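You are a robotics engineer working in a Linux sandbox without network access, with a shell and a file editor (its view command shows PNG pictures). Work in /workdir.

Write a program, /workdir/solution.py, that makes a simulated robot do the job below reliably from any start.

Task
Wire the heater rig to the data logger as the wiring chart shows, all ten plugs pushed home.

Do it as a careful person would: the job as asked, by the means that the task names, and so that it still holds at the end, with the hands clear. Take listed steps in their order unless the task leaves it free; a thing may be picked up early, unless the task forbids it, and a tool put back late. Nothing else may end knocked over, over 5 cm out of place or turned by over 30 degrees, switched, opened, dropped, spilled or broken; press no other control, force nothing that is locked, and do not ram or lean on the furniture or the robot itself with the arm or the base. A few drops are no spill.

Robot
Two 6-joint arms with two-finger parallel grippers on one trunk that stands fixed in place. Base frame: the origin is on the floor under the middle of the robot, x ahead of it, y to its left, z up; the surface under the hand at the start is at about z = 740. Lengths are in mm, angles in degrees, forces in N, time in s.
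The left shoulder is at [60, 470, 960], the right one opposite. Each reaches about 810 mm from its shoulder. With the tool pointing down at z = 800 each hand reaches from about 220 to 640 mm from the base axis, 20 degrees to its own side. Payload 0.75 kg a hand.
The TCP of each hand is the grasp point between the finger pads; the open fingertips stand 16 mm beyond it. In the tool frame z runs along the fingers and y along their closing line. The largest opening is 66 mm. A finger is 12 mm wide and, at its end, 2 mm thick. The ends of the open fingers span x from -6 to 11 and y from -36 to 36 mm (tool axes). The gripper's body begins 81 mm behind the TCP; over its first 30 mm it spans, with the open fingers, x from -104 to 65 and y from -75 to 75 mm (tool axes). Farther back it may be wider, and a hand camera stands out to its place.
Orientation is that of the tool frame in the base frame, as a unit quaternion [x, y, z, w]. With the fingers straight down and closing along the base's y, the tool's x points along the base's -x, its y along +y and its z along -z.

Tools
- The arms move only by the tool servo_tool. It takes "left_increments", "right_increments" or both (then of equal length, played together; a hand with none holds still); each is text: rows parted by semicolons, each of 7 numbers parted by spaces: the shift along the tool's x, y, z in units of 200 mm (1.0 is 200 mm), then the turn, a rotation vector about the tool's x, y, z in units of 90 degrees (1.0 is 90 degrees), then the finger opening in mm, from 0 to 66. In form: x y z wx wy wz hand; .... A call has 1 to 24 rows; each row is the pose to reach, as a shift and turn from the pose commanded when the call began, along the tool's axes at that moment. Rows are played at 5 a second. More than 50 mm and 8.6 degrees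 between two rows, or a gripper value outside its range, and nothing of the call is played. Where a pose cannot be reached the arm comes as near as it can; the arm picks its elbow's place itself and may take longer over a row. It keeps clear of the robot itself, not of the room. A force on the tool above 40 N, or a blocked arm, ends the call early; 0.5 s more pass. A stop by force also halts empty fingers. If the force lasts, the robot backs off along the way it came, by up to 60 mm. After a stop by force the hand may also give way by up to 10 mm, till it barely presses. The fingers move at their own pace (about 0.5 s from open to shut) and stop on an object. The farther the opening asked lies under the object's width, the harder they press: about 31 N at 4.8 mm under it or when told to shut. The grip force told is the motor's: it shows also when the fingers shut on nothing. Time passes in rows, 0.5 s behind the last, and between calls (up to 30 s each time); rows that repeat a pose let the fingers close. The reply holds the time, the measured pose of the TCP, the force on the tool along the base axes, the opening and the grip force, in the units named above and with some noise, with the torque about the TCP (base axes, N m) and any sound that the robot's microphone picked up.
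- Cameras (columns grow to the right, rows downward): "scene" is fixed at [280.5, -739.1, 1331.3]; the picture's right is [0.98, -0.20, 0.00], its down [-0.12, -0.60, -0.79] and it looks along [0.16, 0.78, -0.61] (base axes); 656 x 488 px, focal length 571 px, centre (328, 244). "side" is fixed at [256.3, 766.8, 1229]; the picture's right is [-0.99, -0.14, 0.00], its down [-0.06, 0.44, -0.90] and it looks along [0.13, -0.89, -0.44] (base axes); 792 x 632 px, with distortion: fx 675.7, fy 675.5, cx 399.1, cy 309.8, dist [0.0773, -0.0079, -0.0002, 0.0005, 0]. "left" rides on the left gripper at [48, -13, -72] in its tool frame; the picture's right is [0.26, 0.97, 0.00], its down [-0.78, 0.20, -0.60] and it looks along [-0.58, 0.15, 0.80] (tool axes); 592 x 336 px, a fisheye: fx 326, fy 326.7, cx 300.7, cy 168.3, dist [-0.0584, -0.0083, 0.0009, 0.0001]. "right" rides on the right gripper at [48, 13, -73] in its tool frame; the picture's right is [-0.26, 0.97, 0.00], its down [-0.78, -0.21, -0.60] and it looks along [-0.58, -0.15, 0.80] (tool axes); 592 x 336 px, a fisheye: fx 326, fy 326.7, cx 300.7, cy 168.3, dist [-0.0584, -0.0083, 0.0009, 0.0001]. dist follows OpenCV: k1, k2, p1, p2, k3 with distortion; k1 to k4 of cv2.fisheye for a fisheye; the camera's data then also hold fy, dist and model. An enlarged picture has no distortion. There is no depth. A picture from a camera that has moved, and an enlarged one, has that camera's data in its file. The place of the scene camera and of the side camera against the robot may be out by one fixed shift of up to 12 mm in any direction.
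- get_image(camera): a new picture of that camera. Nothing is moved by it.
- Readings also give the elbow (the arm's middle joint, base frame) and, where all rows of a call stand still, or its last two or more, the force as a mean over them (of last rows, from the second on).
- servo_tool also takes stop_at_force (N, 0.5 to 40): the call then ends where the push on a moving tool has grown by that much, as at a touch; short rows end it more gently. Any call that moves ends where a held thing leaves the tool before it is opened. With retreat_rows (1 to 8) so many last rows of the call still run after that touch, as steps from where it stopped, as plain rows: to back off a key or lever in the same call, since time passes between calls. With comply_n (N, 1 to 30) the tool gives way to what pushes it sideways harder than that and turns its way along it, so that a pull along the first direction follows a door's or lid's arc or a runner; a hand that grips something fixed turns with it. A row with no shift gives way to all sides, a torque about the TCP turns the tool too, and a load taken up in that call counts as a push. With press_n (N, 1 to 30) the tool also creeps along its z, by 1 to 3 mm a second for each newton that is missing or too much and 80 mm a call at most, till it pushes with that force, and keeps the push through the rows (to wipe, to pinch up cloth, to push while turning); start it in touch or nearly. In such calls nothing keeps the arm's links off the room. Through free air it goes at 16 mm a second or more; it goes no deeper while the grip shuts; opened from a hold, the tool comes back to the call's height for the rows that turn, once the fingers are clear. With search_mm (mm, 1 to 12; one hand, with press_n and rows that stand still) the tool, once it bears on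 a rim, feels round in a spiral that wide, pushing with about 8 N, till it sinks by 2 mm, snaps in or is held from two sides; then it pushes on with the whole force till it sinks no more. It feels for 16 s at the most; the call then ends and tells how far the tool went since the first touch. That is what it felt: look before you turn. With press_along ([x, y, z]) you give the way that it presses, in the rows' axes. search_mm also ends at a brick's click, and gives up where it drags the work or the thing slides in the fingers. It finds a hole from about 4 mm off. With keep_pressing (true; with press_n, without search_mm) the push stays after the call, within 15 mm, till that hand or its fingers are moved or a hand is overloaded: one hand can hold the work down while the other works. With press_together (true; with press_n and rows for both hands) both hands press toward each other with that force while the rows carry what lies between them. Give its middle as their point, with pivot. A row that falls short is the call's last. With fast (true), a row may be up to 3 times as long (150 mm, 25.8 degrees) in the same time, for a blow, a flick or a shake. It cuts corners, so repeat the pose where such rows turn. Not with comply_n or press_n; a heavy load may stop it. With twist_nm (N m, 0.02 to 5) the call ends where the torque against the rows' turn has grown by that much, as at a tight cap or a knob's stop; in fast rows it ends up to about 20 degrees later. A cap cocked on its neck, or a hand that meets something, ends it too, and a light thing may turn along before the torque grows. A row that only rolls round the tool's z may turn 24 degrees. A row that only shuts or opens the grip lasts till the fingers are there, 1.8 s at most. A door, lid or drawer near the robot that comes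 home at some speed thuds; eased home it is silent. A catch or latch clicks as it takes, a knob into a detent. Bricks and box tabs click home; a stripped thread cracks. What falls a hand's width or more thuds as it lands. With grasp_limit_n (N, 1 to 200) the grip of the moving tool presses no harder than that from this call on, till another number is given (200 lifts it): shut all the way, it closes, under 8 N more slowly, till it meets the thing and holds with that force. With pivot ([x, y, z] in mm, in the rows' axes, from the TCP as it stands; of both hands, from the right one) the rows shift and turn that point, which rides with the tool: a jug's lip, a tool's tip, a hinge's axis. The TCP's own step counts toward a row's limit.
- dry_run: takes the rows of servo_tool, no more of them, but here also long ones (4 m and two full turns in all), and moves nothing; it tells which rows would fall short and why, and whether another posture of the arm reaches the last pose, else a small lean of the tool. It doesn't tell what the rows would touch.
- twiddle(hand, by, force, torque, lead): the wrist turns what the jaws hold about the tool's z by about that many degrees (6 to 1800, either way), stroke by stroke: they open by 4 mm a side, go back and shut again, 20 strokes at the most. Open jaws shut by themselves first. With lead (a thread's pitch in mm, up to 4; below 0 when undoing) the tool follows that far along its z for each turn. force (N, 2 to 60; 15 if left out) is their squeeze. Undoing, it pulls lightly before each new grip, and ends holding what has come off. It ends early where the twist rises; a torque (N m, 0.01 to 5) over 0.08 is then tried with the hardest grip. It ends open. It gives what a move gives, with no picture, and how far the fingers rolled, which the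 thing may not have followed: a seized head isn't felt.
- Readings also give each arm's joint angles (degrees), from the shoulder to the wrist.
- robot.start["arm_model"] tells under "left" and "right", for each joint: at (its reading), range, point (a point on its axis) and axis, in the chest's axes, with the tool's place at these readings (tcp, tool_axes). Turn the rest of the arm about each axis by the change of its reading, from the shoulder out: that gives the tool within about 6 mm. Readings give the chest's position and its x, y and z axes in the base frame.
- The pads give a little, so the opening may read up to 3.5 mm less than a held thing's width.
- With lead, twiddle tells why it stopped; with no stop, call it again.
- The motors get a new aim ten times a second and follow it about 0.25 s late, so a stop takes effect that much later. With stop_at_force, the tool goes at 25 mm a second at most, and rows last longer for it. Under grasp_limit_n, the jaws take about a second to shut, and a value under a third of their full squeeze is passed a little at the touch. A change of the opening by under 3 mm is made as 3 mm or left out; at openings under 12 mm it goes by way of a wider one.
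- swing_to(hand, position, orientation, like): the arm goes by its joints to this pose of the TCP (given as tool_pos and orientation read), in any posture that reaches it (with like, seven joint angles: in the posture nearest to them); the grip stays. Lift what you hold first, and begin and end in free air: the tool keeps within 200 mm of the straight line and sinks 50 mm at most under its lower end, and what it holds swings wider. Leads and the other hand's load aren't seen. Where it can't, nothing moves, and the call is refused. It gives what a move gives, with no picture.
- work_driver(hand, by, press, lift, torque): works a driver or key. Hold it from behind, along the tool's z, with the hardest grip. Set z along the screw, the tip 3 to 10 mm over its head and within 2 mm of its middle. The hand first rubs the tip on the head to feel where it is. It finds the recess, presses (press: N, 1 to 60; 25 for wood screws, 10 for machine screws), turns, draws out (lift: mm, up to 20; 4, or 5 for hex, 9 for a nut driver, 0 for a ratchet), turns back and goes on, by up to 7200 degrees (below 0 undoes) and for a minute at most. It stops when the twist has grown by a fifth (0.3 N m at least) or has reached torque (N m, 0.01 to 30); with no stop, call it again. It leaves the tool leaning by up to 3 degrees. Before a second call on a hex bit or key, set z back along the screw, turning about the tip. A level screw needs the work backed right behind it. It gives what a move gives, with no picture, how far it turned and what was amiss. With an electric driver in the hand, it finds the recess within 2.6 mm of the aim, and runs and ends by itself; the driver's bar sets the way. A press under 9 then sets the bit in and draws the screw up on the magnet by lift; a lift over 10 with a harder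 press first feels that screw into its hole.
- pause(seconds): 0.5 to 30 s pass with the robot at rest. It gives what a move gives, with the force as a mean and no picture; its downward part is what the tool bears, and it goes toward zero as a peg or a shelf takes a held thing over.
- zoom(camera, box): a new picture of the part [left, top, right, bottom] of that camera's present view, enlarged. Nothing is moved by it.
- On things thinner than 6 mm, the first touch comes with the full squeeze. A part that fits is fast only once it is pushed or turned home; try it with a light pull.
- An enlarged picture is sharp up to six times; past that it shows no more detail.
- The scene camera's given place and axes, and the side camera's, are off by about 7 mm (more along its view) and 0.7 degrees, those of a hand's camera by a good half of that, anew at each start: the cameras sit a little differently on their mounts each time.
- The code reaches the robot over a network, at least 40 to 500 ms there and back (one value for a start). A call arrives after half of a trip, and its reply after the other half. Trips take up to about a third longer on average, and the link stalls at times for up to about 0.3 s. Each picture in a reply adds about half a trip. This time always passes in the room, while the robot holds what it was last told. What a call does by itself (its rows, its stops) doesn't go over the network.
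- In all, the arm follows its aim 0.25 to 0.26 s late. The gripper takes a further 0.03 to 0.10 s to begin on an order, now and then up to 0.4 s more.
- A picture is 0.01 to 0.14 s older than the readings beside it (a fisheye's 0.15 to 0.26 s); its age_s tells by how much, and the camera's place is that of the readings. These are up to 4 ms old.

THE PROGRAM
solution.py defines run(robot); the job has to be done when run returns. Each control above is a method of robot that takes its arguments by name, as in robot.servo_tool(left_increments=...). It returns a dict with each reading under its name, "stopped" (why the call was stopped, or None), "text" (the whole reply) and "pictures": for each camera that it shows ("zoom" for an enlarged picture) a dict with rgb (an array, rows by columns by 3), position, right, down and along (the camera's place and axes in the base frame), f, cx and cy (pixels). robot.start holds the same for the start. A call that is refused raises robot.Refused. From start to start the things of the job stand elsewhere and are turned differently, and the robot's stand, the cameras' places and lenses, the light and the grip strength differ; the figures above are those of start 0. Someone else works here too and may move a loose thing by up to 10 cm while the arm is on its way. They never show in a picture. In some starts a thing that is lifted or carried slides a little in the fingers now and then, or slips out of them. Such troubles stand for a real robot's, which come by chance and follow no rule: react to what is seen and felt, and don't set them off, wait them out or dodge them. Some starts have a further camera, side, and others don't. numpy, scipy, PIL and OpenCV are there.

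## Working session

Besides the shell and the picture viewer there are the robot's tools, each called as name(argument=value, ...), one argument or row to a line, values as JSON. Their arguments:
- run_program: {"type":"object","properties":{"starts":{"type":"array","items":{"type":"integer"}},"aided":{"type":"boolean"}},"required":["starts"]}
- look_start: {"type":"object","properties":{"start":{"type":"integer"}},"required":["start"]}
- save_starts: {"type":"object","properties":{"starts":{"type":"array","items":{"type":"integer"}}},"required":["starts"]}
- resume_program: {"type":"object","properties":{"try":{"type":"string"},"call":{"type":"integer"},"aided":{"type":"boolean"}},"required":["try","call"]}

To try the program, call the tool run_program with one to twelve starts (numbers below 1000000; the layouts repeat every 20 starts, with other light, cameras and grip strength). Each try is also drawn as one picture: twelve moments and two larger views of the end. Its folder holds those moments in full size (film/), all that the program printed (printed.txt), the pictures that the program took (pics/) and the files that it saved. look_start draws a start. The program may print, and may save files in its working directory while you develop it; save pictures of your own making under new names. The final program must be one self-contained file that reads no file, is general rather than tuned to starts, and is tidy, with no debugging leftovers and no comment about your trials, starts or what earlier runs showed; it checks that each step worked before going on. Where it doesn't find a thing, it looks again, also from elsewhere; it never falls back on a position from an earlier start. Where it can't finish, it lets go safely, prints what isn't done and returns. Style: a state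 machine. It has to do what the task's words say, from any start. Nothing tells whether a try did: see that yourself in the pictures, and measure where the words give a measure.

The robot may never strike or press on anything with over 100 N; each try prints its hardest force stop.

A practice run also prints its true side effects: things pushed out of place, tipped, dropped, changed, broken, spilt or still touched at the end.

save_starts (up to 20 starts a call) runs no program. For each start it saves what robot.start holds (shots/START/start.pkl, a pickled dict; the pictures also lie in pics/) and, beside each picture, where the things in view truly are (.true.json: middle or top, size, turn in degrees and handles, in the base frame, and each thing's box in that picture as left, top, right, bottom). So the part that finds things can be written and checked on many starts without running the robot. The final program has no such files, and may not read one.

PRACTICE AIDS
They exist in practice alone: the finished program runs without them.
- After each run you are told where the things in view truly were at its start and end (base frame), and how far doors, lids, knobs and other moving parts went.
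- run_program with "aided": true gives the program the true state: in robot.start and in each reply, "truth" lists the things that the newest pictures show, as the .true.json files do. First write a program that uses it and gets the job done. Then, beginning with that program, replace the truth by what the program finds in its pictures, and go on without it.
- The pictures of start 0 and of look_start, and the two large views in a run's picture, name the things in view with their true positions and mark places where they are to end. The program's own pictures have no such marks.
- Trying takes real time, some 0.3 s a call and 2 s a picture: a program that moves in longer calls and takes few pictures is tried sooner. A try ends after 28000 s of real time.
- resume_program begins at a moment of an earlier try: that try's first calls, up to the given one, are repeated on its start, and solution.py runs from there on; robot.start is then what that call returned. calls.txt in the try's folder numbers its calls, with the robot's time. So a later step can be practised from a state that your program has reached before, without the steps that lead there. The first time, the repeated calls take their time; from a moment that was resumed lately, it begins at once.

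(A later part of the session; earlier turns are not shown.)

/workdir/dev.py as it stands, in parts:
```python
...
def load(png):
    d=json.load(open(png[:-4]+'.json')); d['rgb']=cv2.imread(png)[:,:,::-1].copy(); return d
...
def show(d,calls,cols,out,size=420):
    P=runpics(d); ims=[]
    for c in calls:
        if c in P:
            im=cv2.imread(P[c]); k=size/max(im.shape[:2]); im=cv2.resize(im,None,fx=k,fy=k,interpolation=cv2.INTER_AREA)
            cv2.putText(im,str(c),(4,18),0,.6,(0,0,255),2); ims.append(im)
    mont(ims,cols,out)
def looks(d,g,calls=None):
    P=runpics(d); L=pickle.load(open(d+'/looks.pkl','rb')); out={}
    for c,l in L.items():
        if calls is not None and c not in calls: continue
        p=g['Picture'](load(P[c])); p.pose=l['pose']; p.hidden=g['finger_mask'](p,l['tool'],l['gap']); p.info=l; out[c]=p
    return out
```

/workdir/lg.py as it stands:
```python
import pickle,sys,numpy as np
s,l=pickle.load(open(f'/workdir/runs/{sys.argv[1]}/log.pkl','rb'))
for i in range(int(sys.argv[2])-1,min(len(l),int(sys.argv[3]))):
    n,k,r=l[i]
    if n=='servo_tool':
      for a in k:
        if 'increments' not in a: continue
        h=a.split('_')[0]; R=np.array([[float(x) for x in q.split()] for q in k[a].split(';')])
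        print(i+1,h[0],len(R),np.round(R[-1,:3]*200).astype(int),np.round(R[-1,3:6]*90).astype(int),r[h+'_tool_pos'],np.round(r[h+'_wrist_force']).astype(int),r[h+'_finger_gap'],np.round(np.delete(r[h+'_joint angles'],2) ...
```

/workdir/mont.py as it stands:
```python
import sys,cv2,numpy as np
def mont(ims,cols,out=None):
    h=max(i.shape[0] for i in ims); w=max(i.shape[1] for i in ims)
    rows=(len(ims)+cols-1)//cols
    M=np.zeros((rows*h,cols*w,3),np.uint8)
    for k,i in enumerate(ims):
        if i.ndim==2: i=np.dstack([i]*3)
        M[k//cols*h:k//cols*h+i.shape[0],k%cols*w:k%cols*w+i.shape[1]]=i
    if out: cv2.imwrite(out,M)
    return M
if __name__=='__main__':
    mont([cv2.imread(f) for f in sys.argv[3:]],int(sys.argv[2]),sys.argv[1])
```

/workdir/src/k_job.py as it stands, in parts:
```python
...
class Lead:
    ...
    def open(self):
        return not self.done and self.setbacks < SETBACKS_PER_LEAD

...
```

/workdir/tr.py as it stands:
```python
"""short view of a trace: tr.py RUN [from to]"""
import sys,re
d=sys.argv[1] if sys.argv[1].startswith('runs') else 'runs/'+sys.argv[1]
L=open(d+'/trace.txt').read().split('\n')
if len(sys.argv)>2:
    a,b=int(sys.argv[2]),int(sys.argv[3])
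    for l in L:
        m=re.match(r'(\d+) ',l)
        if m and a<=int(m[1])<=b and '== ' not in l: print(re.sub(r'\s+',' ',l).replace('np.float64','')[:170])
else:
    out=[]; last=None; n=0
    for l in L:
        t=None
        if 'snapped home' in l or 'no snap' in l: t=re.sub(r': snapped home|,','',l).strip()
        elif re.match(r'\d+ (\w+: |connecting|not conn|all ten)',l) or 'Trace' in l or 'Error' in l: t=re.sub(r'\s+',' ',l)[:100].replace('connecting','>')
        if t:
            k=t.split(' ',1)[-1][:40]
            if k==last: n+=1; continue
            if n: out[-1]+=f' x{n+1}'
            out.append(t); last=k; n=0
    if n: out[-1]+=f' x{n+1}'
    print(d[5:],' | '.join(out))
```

View /workdir/v/a.png

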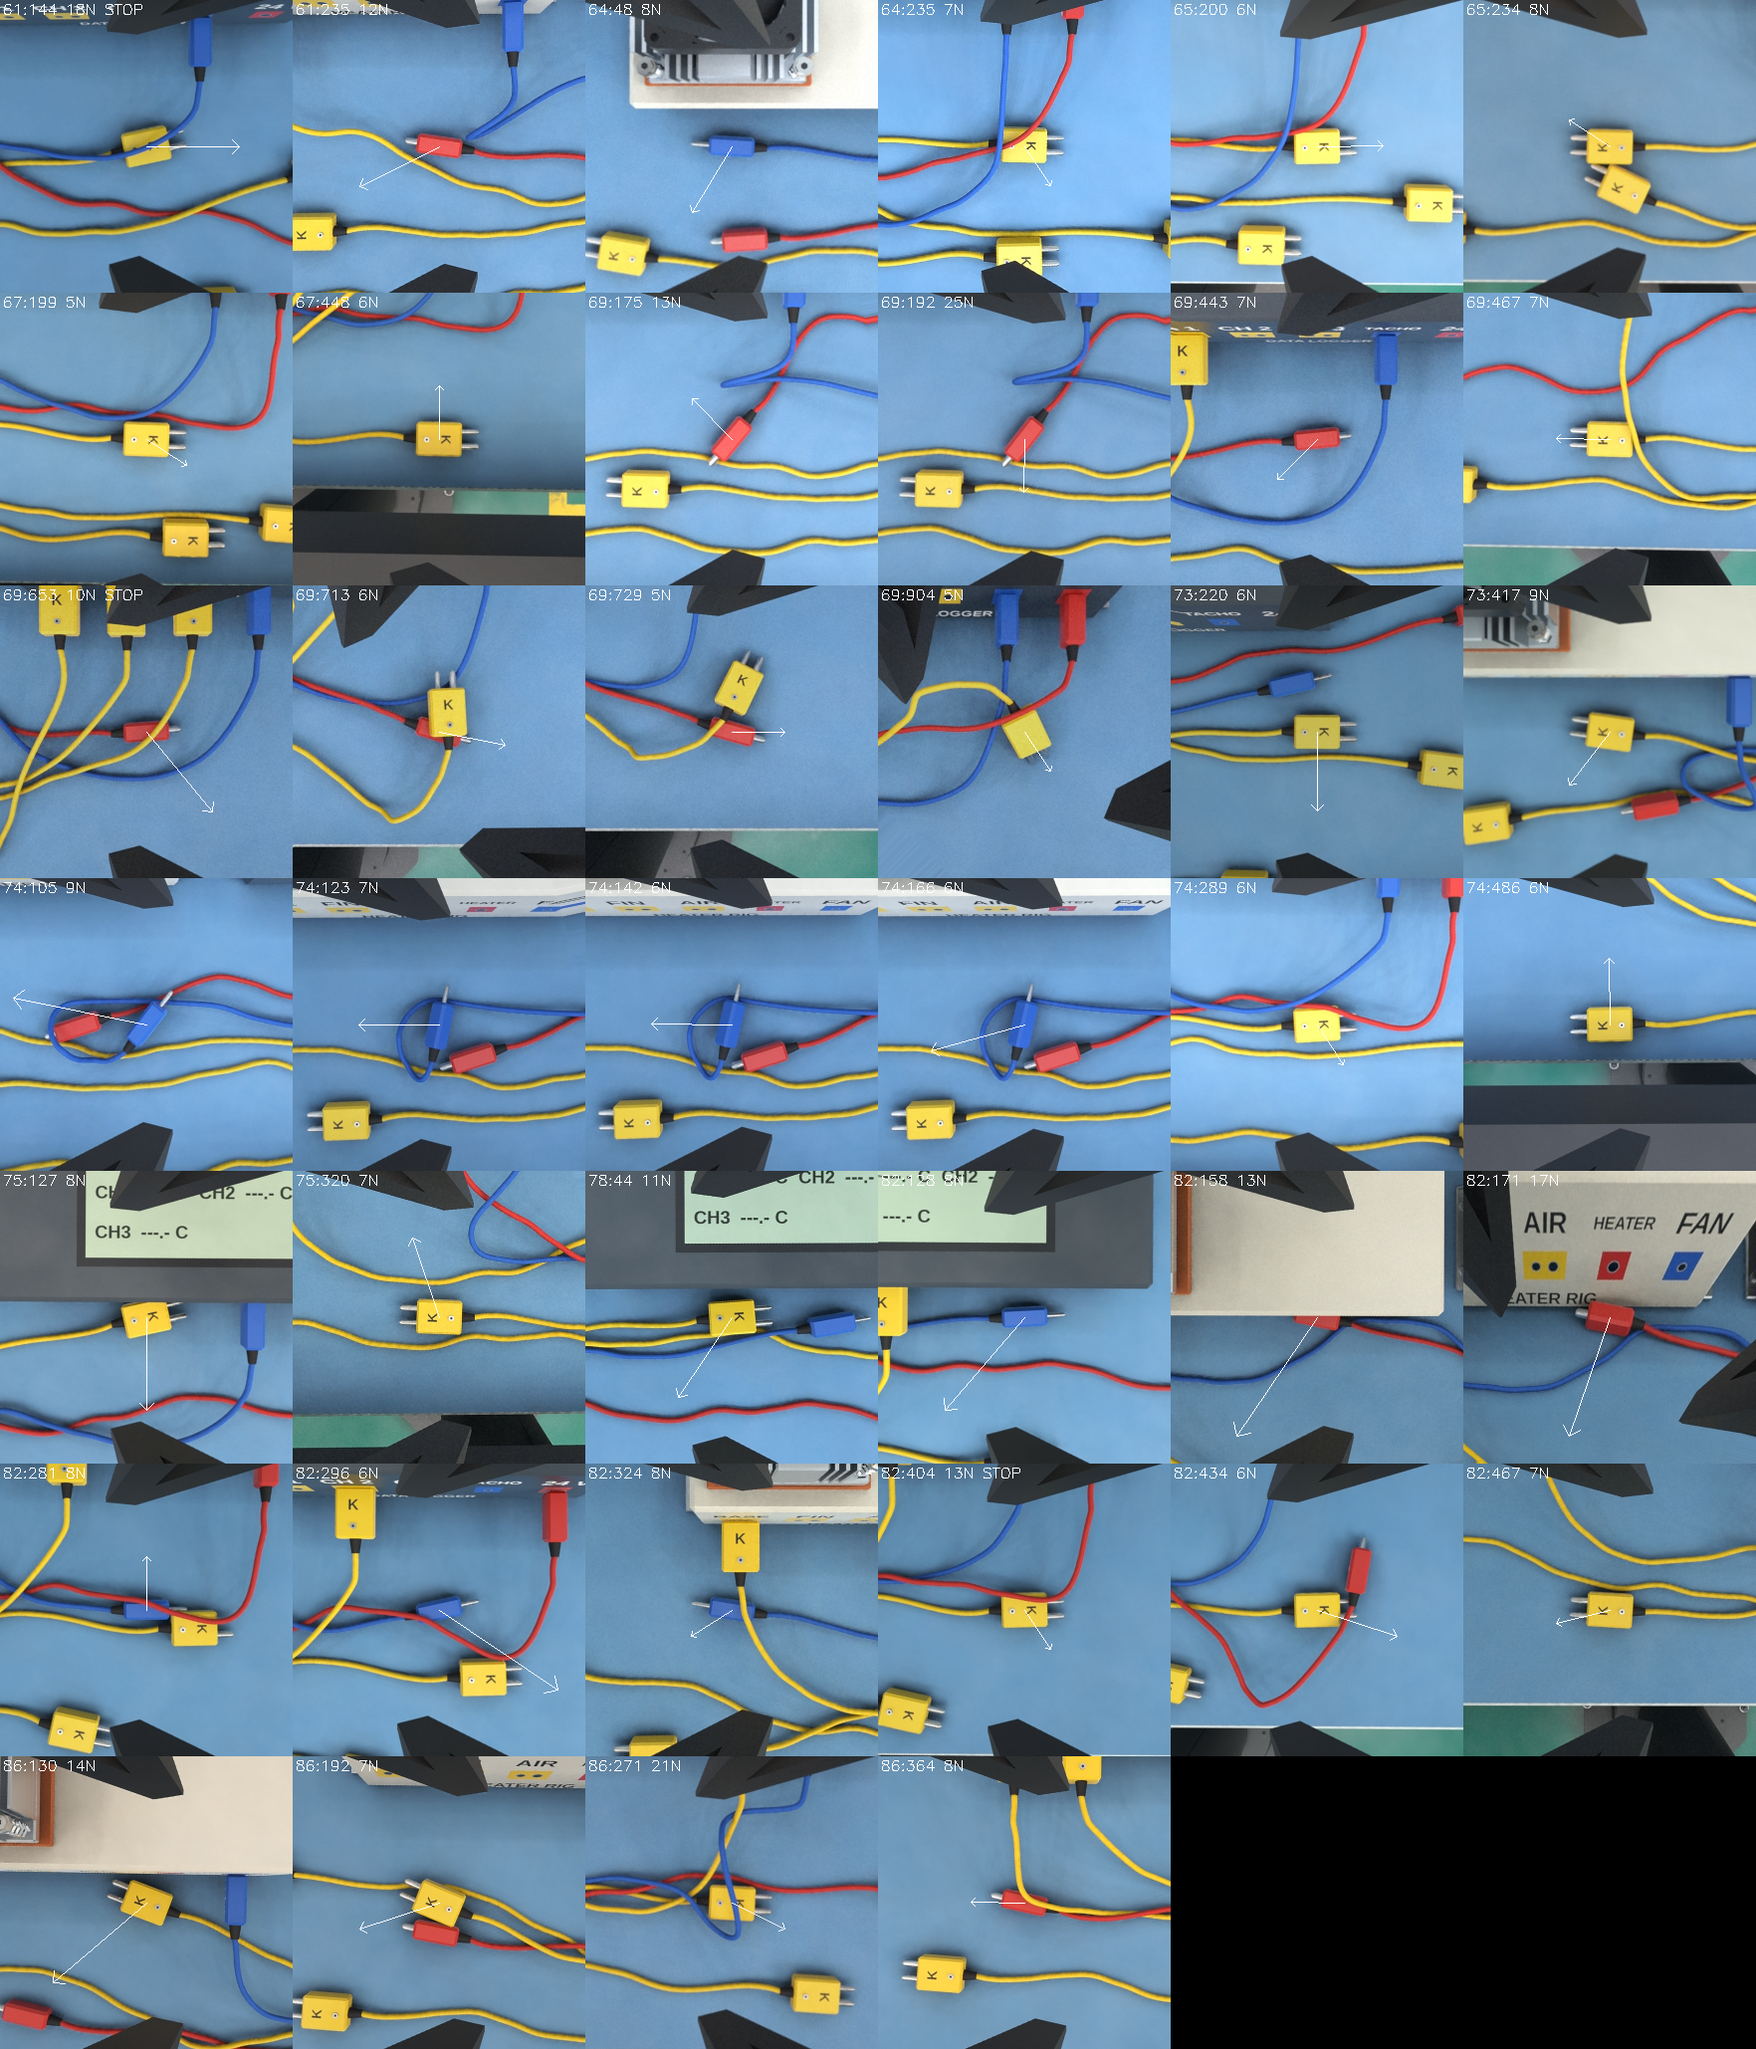

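```bash
cd /workdir && python3 tr.py 016_start74 60 125 | grep -v "near\|down \|TACHO \[" | cut -c1-150; python3 lg.py 016_start74 91 103; python3 - <<'E'
import dev,pickle
L=pickle.load(open('runs/016_start69/looks.pkl','rb'))
c=[c for c,l in L.items() if l['hand']=='right' and 900<c<935]
dev.show('runs/016_start69',c[:10],5,'v/a.png',380)
E
```

```text
60 grip 0.9 [16, 11, 0, 0, 5.5, 1.4, True, False] roll 0 [455.1 330.5 747.1] [81. 0. 1.2]
88 ! heard: snap
90 TACHO: snapped home
97 wide 0.4 0.98
97 slid [ -0.6 0.2 3.7 -0.8 -17. 0.4]
97 FAN [-31.7 0.5 13.5] 0.98 0 [-4.5 8.1 1.9]
105 grip 4.9 [17, 0, 0, 0, 4.0, 4.6, False, False] roll 0 [333.8 26.5 748.3] [-37.6 -1.3 -8.1]
105 spot [367.3 116.2 748.5] [-37.6 0. 0. ]
123 grip 4.3 [27, 15, -10, 0, 4.0, 0.5, False, False] roll 0 [357.8 104.6 752.9] [-11.9 6.1 16.7]
123 spot [374.3 161.1 748.5] [-11.9 0. 0. ]
91 r 4 [0 0 0] [0 0 0] [416.0, -222.2, 788.0] [-3 -1  2] 22.0 [ 40  26 112 -25  30  62] 
92 r 7 [-16   2 -37] [-1 -1  0] [415.7, -223.5, 817.2] [-1  0 -3] 22.0 [ 40  22 112 -23  34  59] 
93 r 7 [ 10  -2 -63] [ 0  1 -1] [392.4, -224.7, 878.8] [ 4  4 -2] 22.0 [ 42  12 114 -19  42  57] 
94 r 10 [  24 -111 -119] [ 6 19 29] [323.8, -334.6, 979.8] [ 0  0 -3] 66.0 [ 27  -8 115   0  75  56] 
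95 l 10 [  -3 -112   -2] [ 0  0 -1] [366.0, 26.9, 811.7] [-4  7  1] 13.0 [ 60  43  73 -13  59  63] 
96 l 4 [-11   2  18] [0 0 0] [376.4, 26.4, 796.3] [-4  8  2] 13.0 [ 58  46  72 -13  58  62] 
98 l 7 [ 36   1 -11] [-1 17  0] [341.1, 28.3, 798.8] [-4  6  0] 13.0 [57 48 66  2 70 54] 
99 l 7 [ 1  2 38] [-1  1  0] [340.5, 27.7, 765.7] [ 1 -1  2] 13.0 [57 51 66  3 67 54] 
100 l 4 [-1 -1 -2] [0 0 0] [339.0, 29.7, 764.3] [-4  5  2] 22.0 [57 51 66  3 67 54] 
101 l 6 [  4  -5 -45] [ 1 -1  0] [338.4, 30.7, 791.4] [ 0 -1 -4] 22.0 [57 49 65  3 71 54] 
102 l 7 [ 31   3 -54] [0 0 0] [314.2, 27.6, 854.4] [ 7 -9 -2] 22.0 [59 41 67  3 77 57] 
103 l 16 [   0  310 -112] [  2  -6 -28] [329.1, 330.0, 982.4] [ 5 -2  0] 66.0 [ 29  -9 115  -2  73  56] 
```

View /workdir/v/a.png

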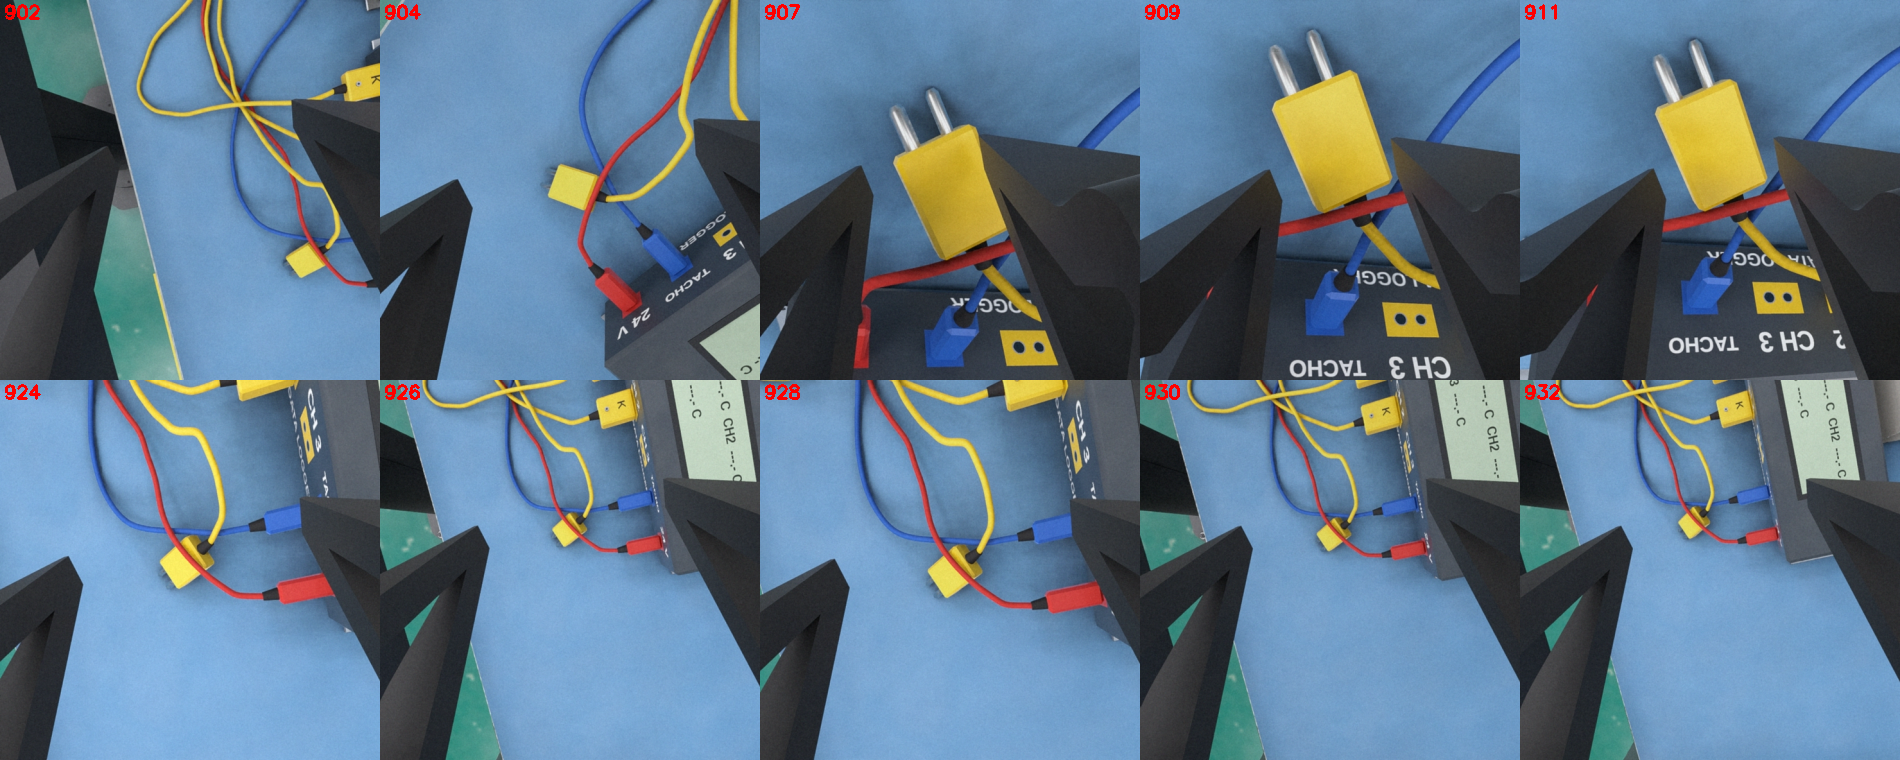

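```bash
cd /workdir && ls && wc -l src/*.py && cat src/e_kin.py && cat src/h_hand.py
```

```text
dev.py
lg.py
mont.py
pics
replay.py
runs
shots
solution.py
src
start0
t.py
t2.py
t20.py
t21.py
t22.py
t23.py
t24.py
t25.py
t26.py
t27.py
t28.py
t29.py
t3.py
t30.py
t31.py
t32.py
t33.py
t40.py
t41.py
t42.py
t43.py
t44.py
t45.py
t46.py
t47.py
tr.py
v
x1.py
x2.py
x3.py
x4.py
x5.py
x6.py
x7.py
x8.py
xdev.py
xlib.py
   145 src/a_geom.py
   132 src/b_edges.py
    83 src/c_plug.py
   123 src/d_face.py
    52 src/e_kin.py
    33 src/f_fingers.py
   167 src/g_find.py
   191 src/h_hand.py
    78 src/i_calib.py
   171 src/j_bench.py
   859 src/k_job.py
  2034 total


# ---------------------------------------------------------------- the arms

class Chain:
    """The kinematics of one arm, over its six joints that move."""

    def __init__(self, model, chest):
        self.used = [k for k, (low, high) in enumerate(model["range"]) if high > low]
        self.at = np.array(model["at"])[self.used]
        self.low, self.high = np.array(model["range"])[self.used].T
        self.points = apply(chest, np.array(model["point"])[self.used])
        self.axes = unit(np.array(model["axis"])[self.used]) @ chest[:3, :3].T
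        self.tool = np.eye(4)
        self.tool[:3, :3] = Rotation.from_matrix(np.array(model["tool_axes"]).T).as_matrix()
        self.tool[:3, 3] = model["tcp"]
        self.tool = chest @ self.tool

    def forward(self, joints):
        """The tool's pose, and its shift (mm) and turn (degrees) in base axes for a degree of each joint."""
        T, points, axes = np.eye(4), [], []
        for point, axis, turn in zip(self.points, self.axes, joints - self.at):
            points.append(apply(T, point))
            axes.append(T[:3, :3] @ axis)
            step = twist(np.r_[0, 0, 0, axis * turn])
            step[:3, 3] = point - step[:3, :3] @ point
            T = T @ step
        T = T @ self.tool
        return T, np.c_[np.radians(np.cross(axes, T[:3, 3] - points)), axes].T

    def solve(self, pose, joints):
        """The joint angles near the given ones that reach a pose, or None."""
        weight = np.array([1, 1, 1, 3, 3, 3.0])
        for _ in range(40):
            T, jacobian = self.forward(joints)
            error = difference(pose, T) * weight
            if norm(error) < 0.01:
                return joints
            A = jacobian * weight[:, None]
            step = np.linalg.solve(A.T @ A + 0.01 * np.eye(6), A.T @ error)
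            joints = np.clip(joints + step * min(1.0, 20 / np.abs(step).max()), self.low, self.high)
        return None


def difference(A, B):
    """The shift (mm) and turn (degrees), in base axes, that take pose B to pose A."""
    return np.r_[A[:3, 3] - B[:3, 3], np.degrees(cv2.Rodrigues(A[:3, :3] @ B[:3, :3].T)[0].ravel())]


def hand_pose(position, yaw, tilt):
    """The tool with its fingers down, their tips swung forward by tilt, facing this yaw."""
    return frame(position, yaw) @ frame(pitch=180 - tilt)


# ---------------------------------------------------------------- moving the hands

FRICTION_BAND = np.array([0.24, 0.7, 0.35, 0.11, 0.05, 0.22])
STIFFNESS = np.array([1.45, 4.0, 5.0, 0.87, 2.1, 0.5])
FULL_OPENING = 66.0
MAX_ROWS = 24


class Trouble(Exception):
    """A step did not work out as planned."""


class OutOfReach(Trouble):
    """A hand cannot get to a pose."""


class Hand:
    """One arm with its gripper and camera. Its poses are corrected for the joints' zero errors."""

    def __init__(self, robot, name):
        self.robot, self.name = robot, name
        self.side = 1 if name == "left" else -1
        self.chain = Chain(robot.start["arm_model"][name], shift(*robot.start["chest position"]))
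        self.offsets = np.zeros(6)
        self.snapped = False
        self.note(robot.start)
        self.aim = self.joints
        self.sag, self.play, self.strain = np.zeros((3, 6))
        self.opening = FULL_OPENING
        self.lens = Picture(robot.start["pictures"][name])
        self.camera = inv(self.reading) @ self.lens.pose

    def note(self, reply):
        self.reading = shift(*reply[self.name + "_tool_pos"])
        self.reading[:3, :3] = Rotation.from_quat(reply[self.name + "_orientation"]).as_matrix()
        rounded = np.array(reply[self.name + "_joint angles"])[self.chain.used]
        exact = self.chain.solve(self.reading, rounded)
        self.joints = rounded if exact is None else exact
        self.gap = reply[self.name + "_finger_gap"]
        self.force = np.array(reply[self.name + "_wrist_force"])
        self.snapped |= "snap" in str(reply.get("heard"))

    @property
    def pose(self):
        return self.chain.forward(self.joints + self.offsets)[0]

    def reach(self, pose, near=None, bend=12.0, spare=4.0):
        """The joint readings for a pose, with the elbow bent and the joints off their stops by so much; or None."""
        joints = self.chain.solve(pose, (self.joints if near is None else near) + self.offsets)
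        if joints is None or joints[2] < bend or np.minimum(joints - self.chain.low, self.chain.high - joints).min() < spare:
            return None
        return joints - self.offsets

    def allows(self, pose, opening):
        """Whether the robot lets the hand come down to a pose that lies near its own stand."""
        route = [self.reach(shift(-5, 0, height) @ pose, None, 3.0, 0.0) for height in (45, -4)]
        if any(joints is None for joints in route):
            return False
        rows = self.rows([joints + self.sag for joints in route], opening)
        return "fall short" not in self.robot.dry_run(**{self.name + "_increments": rows})["text"]

    def route(self, goal, step, near=None, partly=False, spare=0.0):
        """Joint readings along the straight way to a pose, slowing down at its end; partly: as far as the arm gets."""
        near = self.joints if near is None else near
        start = self.chain.forward(near + self.offsets)[0]
        way = difference(goal, start)
        count = max(1, int(np.ceil(max(norm(way[:3]) / step, norm(way[3:]) / min(6.0, step / 2)))))
        shares = np.arange(1, count + 1) / count
        if count > 1 and step > 10:
            shares = np.r_[shares[:-1], 1 - 0.45 / count, 1 - 0.15 / count, 1]
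        route = [near]
        for share in shares:
            pose = twist(np.r_[start[:3, 3] + share * way[:3], share * way[3:]])
            pose[:3, :3] = pose[:3, :3] @ start[:3, :3]
            joints = self.reach(pose, route[-1], 3.0, spare)
            if joints is None or np.abs(joints - route[-1]).max() > 25:
                if partly:
                    return route
                raise OutOfReach(f"the {self.name} hand cannot reach {np.round(goal[:3, 3])}")
            route.append(joints)
        return route[1:]

    def aims(self, route, push):
        """What to command for a route: ahead of each joint by its friction, and by its give under the push."""
        jacobian = self.chain.forward(route[-1])[1]
        strain = np.degrees(jacobian[:3].T @ push) / 1000 / STIFFNESS
        aims, last, play = [], self.joints, self.play
        for k, joints in enumerate(route, 1):
            moving = np.abs(joints - last) > 0.02
            play = np.where(moving, np.sign(joints - last) * FRICTION_BAND, play)
            aims.append(joints + self.sag + play + self.strain + (strain - self.strain) * k / len(route))
            last = np.where(moving, joints, last)
        self.strain = strain
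        return aims

    def splits(self, aims):
        """Into how many rows the step to each aim has to be split."""
        poses = [self.chain.forward(aim)[0] for aim in (self.aim, *aims)]
        steps = [difference(pose, last) for last, pose in itertools.pairwise(poses)]
        return [1 + int(max(norm(step[:3]) / 42, norm(step[3:]) / 7.8)) for step in steps]

    def rows(self, aims, opening):
        steps = [untwist(inv(self.chain.forward(self.aim)[0]) @ self.chain.forward(aim)[0]) for aim in aims]
        return ";".join(" ".join(f"{value:.6f}" for value in (*step[:3] / 200, *step[3:] / 90, opening)) for step in steps)

    def follow(self, aims, reply, in_touch):
        """Keeps account of the command and of each joint's place in its friction band; tells if the hand fell short."""
        last_aim, last_joints = self.aim, self.joints
        self.note(reply)
        if reply["stopped"]:
            self.aim = self.joints
            self.sag, self.play, self.strain = np.zeros((3, 6))
            return True
        for aim in aims:
            self.play = np.clip(self.play + aim - self.aim, -FRICTION_BAND, FRICTION_BAND)
            self.aim = aim
        moved = self.joints - last_joints
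        freed = (np.abs(moved) > 0.1) & (np.abs(self.aim - last_aim) < 3) & (moved * (self.aim - last_aim) > 0)
        self.play = np.where(freed, np.sign(moved) * FRICTION_BAND, self.play)
        settled = self.joints + self.sag + self.play
        behind = norm(self.chain.forward(self.joints)[1][:3] @ (self.aim - settled))
        barred, astray = f"{self.name} hand out of reach" in reply["text"], behind > 30 and not in_touch
        if barred or astray and norm(self.force) < 12:
            self.aim, self.strain = settled, np.zeros(6)
        elif not astray and not in_touch:
            self.sag = self.aim - self.joints - self.play
        return astray or barred and behind > 5

    def look(self, point=None, field=100.0):
        """A picture: the whole view, or one enlarged to so many millimetres around a point."""
        if point is None:
            reply = self.robot.get_image(camera=self.name)
        else:
            self.lens.pose = self.pose @ self.camera
            size = np.array([self.lens.width, self.lens.height])
            half = np.clip(self.lens.focal[0] * field / 2 / norm(point - self.lens.eye), 45, size[1] / 2 - 1)
            middle = np.clip(self.lens.project(point), half, size - 1 - half)
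            reply = self.robot.zoom(camera=self.name, box=[int(v) for v in (*middle - half, *middle + half)])
        picture = Picture(next(iter(reply["pictures"].values())))
        picture.pose = self.pose @ self.camera
        picture.hidden = finger_mask(picture, self.pose, self.gap)
        return picture


def resampled(points, times):
    return np.array([np.interp(times, np.arange(len(points)), column) for column in np.transpose(points)]).T


def play(routes, hold=1, push=(0, 0, 0), release=False, in_touch=False, least_rows=1, **options):
    """Takes hands along their routes together; at the end they push with the given force, and release it if asked."""
    robot = next(iter(routes)).robot
    count = max(least_rows, *(len(route) for route in routes.values()))
    aims = {}
    for hand, route in routes.items():
        route = resampled([hand.joints, *route], np.linspace(0, len(route), count + 1)[1:])
        aims[hand] = hand.aims(route, np.asarray(push, float))
        aims[hand] += aims[hand][-1:] * hold
        if release:
            aims[hand] += hand.aims([route[-1]] * 4, np.zeros(3))
    splits = np.max([hand.splits(aims[hand]) for hand in routes], 0)
    times = np.concatenate([k + np.arange(1, split + 1) / split for k, split in enumerate(splits)])
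    aims = {hand: resampled([hand.aim, *aims[hand]], times) for hand in routes}
    for first in range(0, len(times), MAX_ROWS):
        part = {hand: aims[hand][first:first + MAX_ROWS] for hand in routes}
        rows = {hand.name + "_increments": hand.rows(part[hand], hand.opening) for hand in routes}
        reply = robot.servo_tool(**rows, **options)
        short = [hand.name for hand in routes if hand.follow(part[hand], reply, in_touch)]
        if reply["stopped"]:
            raise Trouble(reply["stopped"])
        if short:
            raise OutOfReach(f"the {short[0]} hand did not get where it was sent")


def move(hand, goal, step=26.0, **options):
    """Takes a hand straight to a pose."""
    play({hand: hand.route(goal, step)}, **options)


def steer(hand, goal, step, tolerance):
    """Takes a hand to a pose, correcting until it is that near."""
    for _ in range(3):
        move(hand, goal, step)
        if norm(difference(goal, hand.pose)[:3]) < tolerance:
            return


def set_opening(hand, opening):
    hand.opening = float(np.clip(opening, 0, FULL_OPENING))
    play({hand: [hand.joints]}, hold=3, in_touch=True)
```

```bash
cd /workdir && cat src/j_bench.py && cat src/a_geom.py
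```

```text
# ---------------------------------------------------------------- keeping clear of things

@functools.lru_cache(maxsize=None)
def hand_points(gap):
    """Points on the outside of the gripper, in the tool frame."""
    points = []
    for side in (1, -1):
        for back in (0, 8, 16, 25, 35, 45, 57, 75, 95):
            flare = min(back, 57)
            points += [(x, side * (gap / 2 + 1.8 + 0.46 * flare), FINGER_LENGTH - back)
                       for x in (-1.8 - 0.2 * flare, 8.2 + 0.2 * flare)]
    points += itertools.product((-27, 0, 27), (-75, -50, -25, 0, 25, 50, 75), (-81, -110))
    points += itertools.product((-104, -78, -52), (-25, 0, 25), (-81, -125))
    points += itertools.product((45, 66), (-25, 0, 25), (-66, -110))
    points += itertools.product((-35, 35), (-45, 45), (-140, -170, -200, -240))
    return np.array(points, float)


class Block:
    """A box-shaped obstacle between two corners in some frame."""

    def __init__(self, pose, low, high):
        self.into, self.low, self.high = inv(pose), np.asarray(low, float), np.asarray(high, float)

    @staticmethod
    def around(pose, shape):
        return Block(pose, shape.outline.min(0), shape.outline.max(0))

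    def distance(self, points):
        """The least distance from these points; below zero if one lies within."""
        local = apply(self.into, points)
        beyond = np.maximum(self.low - local, local - self.high)
        return (norm(np.maximum(beyond, 0)) + np.minimum(beyond.max(1), 0)).min()


STAND_FRONT = 186.0
STAND = [Block(shift(), (-300, -700, 0), (STAND_FRONT, 700, 836))]
STAND += [Block(shift(y=470 * side), (-300, -95, 0), (STAND_FRONT + 9, 95, 900)) for side in (1, -1)]


def clearance(blocks, points):
    return min((block.distance(points) for block in blocks), default=np.inf)


DETOURS = ((0, 0, 0), (40, 0, 0), (0, 0, 40), (50, 0, 40), (90, 0, 0), (0, 0, 90), (60, 0, 90), (0, 0, 150), (70, 0, 150),
           (30, 30, 30), (60, 60, 80), (-40, 0, 120))


def plan_way(hand, goal, blocks, load=(), step=26.0):
    """Three routes, up, across and down, that take the hand and its load to the goal clear of the blocks."""
    points = np.concatenate([hand_points(round(max(hand.gap, hand.opening))), np.reshape(load, (-1, 3))])
    start = hand.pose
    least = {block: min(12.0, *(block.distance(apply(pose, points)) - 1.5 for pose in (start, goal))) for block in blocks}
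    low = min(start[2, 3], goal[2, 3])
    for back, out, rise in DETOURS:
        stops = [shift(*np.array([-back, out * hand.side]) * (pose[2, 3] < 900), max(0.0, low + rise - pose[2, 3])) @ pose
                 for pose in (start, goal)]
        routes, near = [], hand.joints
        try:
            for last, pose in itertools.pairwise((start, *stops, goal)):
                routes.append(hand.route(pose, step, near) if norm(difference(pose, last)) > 0.5 else [])
                near = routes[-1][-1] if routes[-1] else near
        except OutOfReach:
            continue
        poses = (hand.chain.forward(joints + hand.offsets)[0] for route in routes for joints in route)
        if all(block.distance(apply(pose, points)) > least[block] for pose in poses for block in blocks):
            return routes
    raise OutOfReach(f"the {hand.name} hand has no clear way to {np.round(goal[:3, 3])}")


def follow_ways(ways, **options):
    """Plays the planned routes of one hand or both."""
    for legs in zip(*ways.values()):
        if any(legs):
            play({hand: route for hand, route in zip(ways, legs) if route}, **options)


# ---------------------------------------------------------------- ways to take hold of a plug

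BOOT_WIDTH = 7.0


class Grip:
    """A way to take a lying plug. Only a firm one will do for plugging in; the others serve to move it."""

    def __init__(self, along, tilt, lean, margin, height, turn=0, firm=False):
        self.along, self.tilt, self.lean, self.turn = along, tilt, lean, turn
        self.margin, self.height, self.firm = margin, height, firm
        self.by_boot = along > 34

    def width(self, plug):
        return BOOT_WIDTH if self.by_boot else plug.shape.width

    def opening(self, plug):
        return self.width(plug) + 2 * self.margin

    def base(self, plug):
        """The level frame at the point of the plug's axis that is gripped."""
        yaw, pitch, _ = angles(plug.pose)
        return frame(apply(plug.pose, [-self.along, 0, 0]), yaw, np.clip(pitch, -15, 15))

    def place(self, plug):
        """The tool's pose, and by how much the bench keeps the fingertips from their full depth."""
        base = self.base(plug) @ frame(roll=self.lean)
        tool = base @ shift(z=-3) @ hand_pose([0, 0, 0], self.turn, self.tilt) @ shift(-3.2, 0, -FINGER_LENGTH)
        floor = np.clip(apply(plug.pose, plug.shape.corners)[:, 2].min(), TABLE_Z - 3, TABLE_Z + 2)
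        tips = apply(tool, [(x, y * (self.opening(plug) / 2 + 1), FINGER_LENGTH) for x in (-1.8, 8.2) for y in (-1, 1)])
        short = max(0.0, floor + self.height - tips[:, 2].min()) / base[2, 2]
        return shift(*short * base[:3, 2]) @ tool, short

    def above(self, plug, height):
        """The tool's pose so far back on its way down."""
        tool = self.place(plug)[0]
        return shift(*height * unit(UP + unit(UP - tool[:3, 1] * tool[2, 1]))) @ tool

    def footprints(self, plug):
        """Points on the bench that each finger sweeps as it comes down and closes."""
        across = self.width(plug) / 2 + np.linspace(1.0, self.margin + 4, 6)
        return [apply(self.base(plug), [(x, side * y, -2) for x in np.arange(-8, 9, 2) for y in across])
                for side in (1, -1)]

    def held(self, plug):
        """Where the plug will be in the tool's frame once the pads have lined it up."""
        tool = self.place(plug)[0]
        return inv(tool) @ plug.pose if self.by_boot else lined_up(inv(tool) @ plug.pose, plug.shape)

    def can_roll(self, plug, way):
        """Whether the hand can roll the plug far enough this way, with this grip, that it falls on its next side."""
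        if plug.shape is plug.kind:
            return self.by_boot and self.lean * way <= -24
        return not self.firm and not self.by_boot and self.lean == 0

    def resembles(self, other):
        """How much it counts against this grip that the other one has failed."""
        return 0.7 * self.firm + 1.5 * ((self.along, self.height) == (other.along, other.height))

    def cost(self, plug, busy):
        """How poor this grip is, or None if the fingers would not get hold."""
        short, skew = self.place(plug)[1], abs(self.lean - angles(plug.pose)[2])
        shallow = short + plug.shape.width / 2 * np.sin(np.radians(skew))
        if short > 1.8 if self.by_boot else shallow > 6 or skew > 27 or self.firm and short > 3.8:
            return None
        crowd = sum(np.sqrt(busy(points).mean()) for points in self.footprints(plug))
        cost = crowd * (4.0 if self.height < 4 else 1.5) + 0.25 * short + 0.02 * skew + 0.15 * (5.5 - self.margin)
        cost += 3 * np.sqrt(busy(plug.top(-self.along - 7, -self.along + 7)).mean())
        if self.firm:
            return cost + 0.06 * abs(self.along - 21) + 0.04 * abs(self.tilt - 25)
        return cost + 3.5 + 0.8 * self.by_boot + 0.01 * abs(self.tilt - 15)


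def lined_up(in_hand, shape):
    """A plug's pose in the tool's frame, set square and midway between the pads."""
    ahead, left = unit(in_hand[:3, 0] * [1, 0, 1]), [0, np.sign(in_hand[1, 1]), 0]
    pose = np.eye(4)
    pose[:3, :3] = np.c_[ahead, left, np.cross(ahead, left)]
    pose[:3, 3] = apply(in_hand, shape.middle) * [1, 0, 1] - pose[:3, :3] @ shape.middle
    return pose


def both_ways(*values):
    return sorted({sign * value for value in values for sign in (1, -1)}, key=abs)


GRIPS = ([Grip(*way, firm=True) for way in itertools.product((21, 16, 26, 11), (25, 18, 11), both_ways(0, 6, 11, 16),
                                                             (5.5, 3.5), (1.4, 4.6))]
         + [Grip(*way) for way in itertools.product((17, 27, 8), (15, 0, -15), both_ways(0, 10, 17, 23),
                                                    (4.0,), (0.5, 4.6), (0, 180))]
         + [Grip(along, tilt, lean, 3.5, -0.5, turn) for lean in both_ways(0, 10, 18, 24, 28, 32)
            for along, tilt, turn in ((41.5, 15, 0), (44.5, 0, 0), (42.5, 0, 180), (40.5, -12, 180))])
import contextlib
import functools
import itertools

import cv2
import numpy as np
from scipy.optimize import least_squares, linear_sum_assignment
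from scipy.spatial import ConvexHull
from scipy.spatial.transform import Rotation


# ---------------------------------------------------------------- geometry

def frame(pos=(0, 0, 0), yaw=0.0, pitch=0.0, roll=0.0):
    """A 4 x 4 pose from a position and yaw, pitch and roll in degrees."""
    T = np.eye(4)
    T[:3, :3] = Rotation.from_euler("ZYX", [yaw, pitch, roll], degrees=True).as_matrix()
    T[:3, 3] = pos
    return T


def shift(x=0.0, y=0.0, z=0.0):
    T = np.eye(4)
    T[:3, 3] = x, y, z
    return T


def twist(v):
    """A pose from a shift (mm) and a rotation vector (degrees)."""
    T = np.eye(4)
    T[:3, :3] = cv2.Rodrigues(np.radians(np.asarray(v[3:6], float)))[0]
    T[:3, 3] = v[:3]
    return T


def untwist(T):
    return np.r_[T[:3, 3], Rotation.from_matrix(T[:3, :3]).as_rotvec(degrees=True)]


def inv(T):
    U = np.eye(4)
    U[:3, :3] = T[:3, :3].T
    U[:3, 3] = -T[:3, :3].T @ T[:3, 3]
    return U


def apply(T, points):
    return np.asarray(points, float) @ T[:3, :3].T + T[:3, 3]


def angles(T):
    """Yaw, pitch and roll of a pose, in degrees."""
    return Rotation.from_matrix(T[:3, :3]).as_euler("ZYX", degrees=True)


def wrap(angle):
    return (angle + 180.0) % 360.0 - 180.0


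def norm(v):
    return np.linalg.norm(v, axis=-1)


def unit(v):
    return v / np.maximum(norm(v), 1e-9)[..., None]


# ---------------------------------------------------------------- pictures

YELLOW, RED, BLUE, DARK = range(4)


def colour_cues(rgb):
    """How yellow, red, blue and dark each pixel is; the first three ignore shading."""
    r, g, b = np.moveaxis(np.log(rgb + 20.0), -1, 0)
    return np.stack([np.clip(np.minimum(r, g + 0.15) - b, -0.2, 0.7), np.clip(r - np.maximum(g, b), -0.1, 0.75),
                     np.clip(b - np.maximum(g, r), 0.1, 0.65), -(r + g + b) / 3], -1)


class Picture:
    """A picture with its camera model; pose takes camera axes to the base frame."""

    def __init__(self, data):
        self.rgb = np.asarray(data["rgb"], np.float32)
        self.height, self.width = self.rgb.shape[:2]
        self.pose = np.eye(4)
        axes = np.array([data["right"], data["down"], data["along"]], float).T
        self.pose[:3, :3] = Rotation.from_matrix(axes).as_matrix()
        self.pose[:3, 3] = data["position"]
        self.focal = np.array([data["f"], data.get("fy", data["f"])], float)
        self.centre = np.array([data["cx"], data["cy"]], float) - 0.5
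        self.model = data.get("model")
        self.dist = np.asarray(data.get("dist", np.zeros(5)), float)
        self.cues = colour_cues(cv2.GaussianBlur(self.rgb, (0, 0), 0.8))

    def levels(self):
        """From what value of its cue on a pixel has a plug's colour; blue is judged against the bluish bench."""
        blue = self.cues[::4, ::4, BLUE]
        bench = blue[(blue > 0.105) & (blue < 0.34)]
        return {YELLOW: 0.3, RED: 0.35, BLUE: 0.18 + (np.median(bench) if bench.size > 0.1 * blue.size else 0.2)}

    @property
    def eye(self):
        return self.pose[:3, 3]

    def project(self, points):
        v = (np.asarray(points, float) - self.eye) @ self.pose[:3, :3]
        k = self.dist
        if self.model == "fisheye":
            r = np.maximum(norm(v[..., :2]), 1e-9)
            t = np.minimum(np.arctan2(r, v[..., 2]), 1.6)
            s = t * t
            xy = v[..., :2] * (t * (1 + s * (k[0] + s * (k[1] + s * (k[2] + s * k[3])))) / r)[..., None]
        else:
            xy = v[..., :2] / np.maximum(v[..., 2:], 1e-3)
            s = np.minimum((xy ** 2).sum(-1), 1.5)
            xy = xy * (1 + s * (k[0] + s * k[1]))[..., None]
        return xy * self.focal + self.centre

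    def rays(self, pixels):
        xy = (np.asarray(pixels, float) - self.centre) / self.focal
        r = np.maximum(norm(xy), 1e-9)
        k, t = self.dist, r
        for _ in range(8):
            s = t * t
            t = r / (1 + s * (k[0] + s * k[1]))
        if self.model != "fisheye":
            t = np.arctan(t)
        v = np.concatenate([xy * (np.sin(t) / r)[..., None], np.cos(t)[..., None]], -1)
        return v @ self.pose[:3, :3].T

    def on_plane(self, pixels, point, normal):
        rays = self.rays(pixels)
        return self.eye + rays * (((point - self.eye) @ normal) / (rays @ normal))[..., None]

    def inside(self, pixels, margin=2):
        u, v = pixels[..., 0], pixels[..., 1]
        return (u > margin) & (v > margin) & (u < self.width - 1 - margin) & (v < self.height - 1 - margin)


def sample(image, pixels):
    """The image's values at a two-dimensional array of pixel positions."""
    pixels = pixels.astype(np.float32)
    return cv2.remap(image, pixels[..., 0], pixels[..., 1], cv2.INTER_LINEAR, borderMode=cv2.BORDER_REPLICATE)
```

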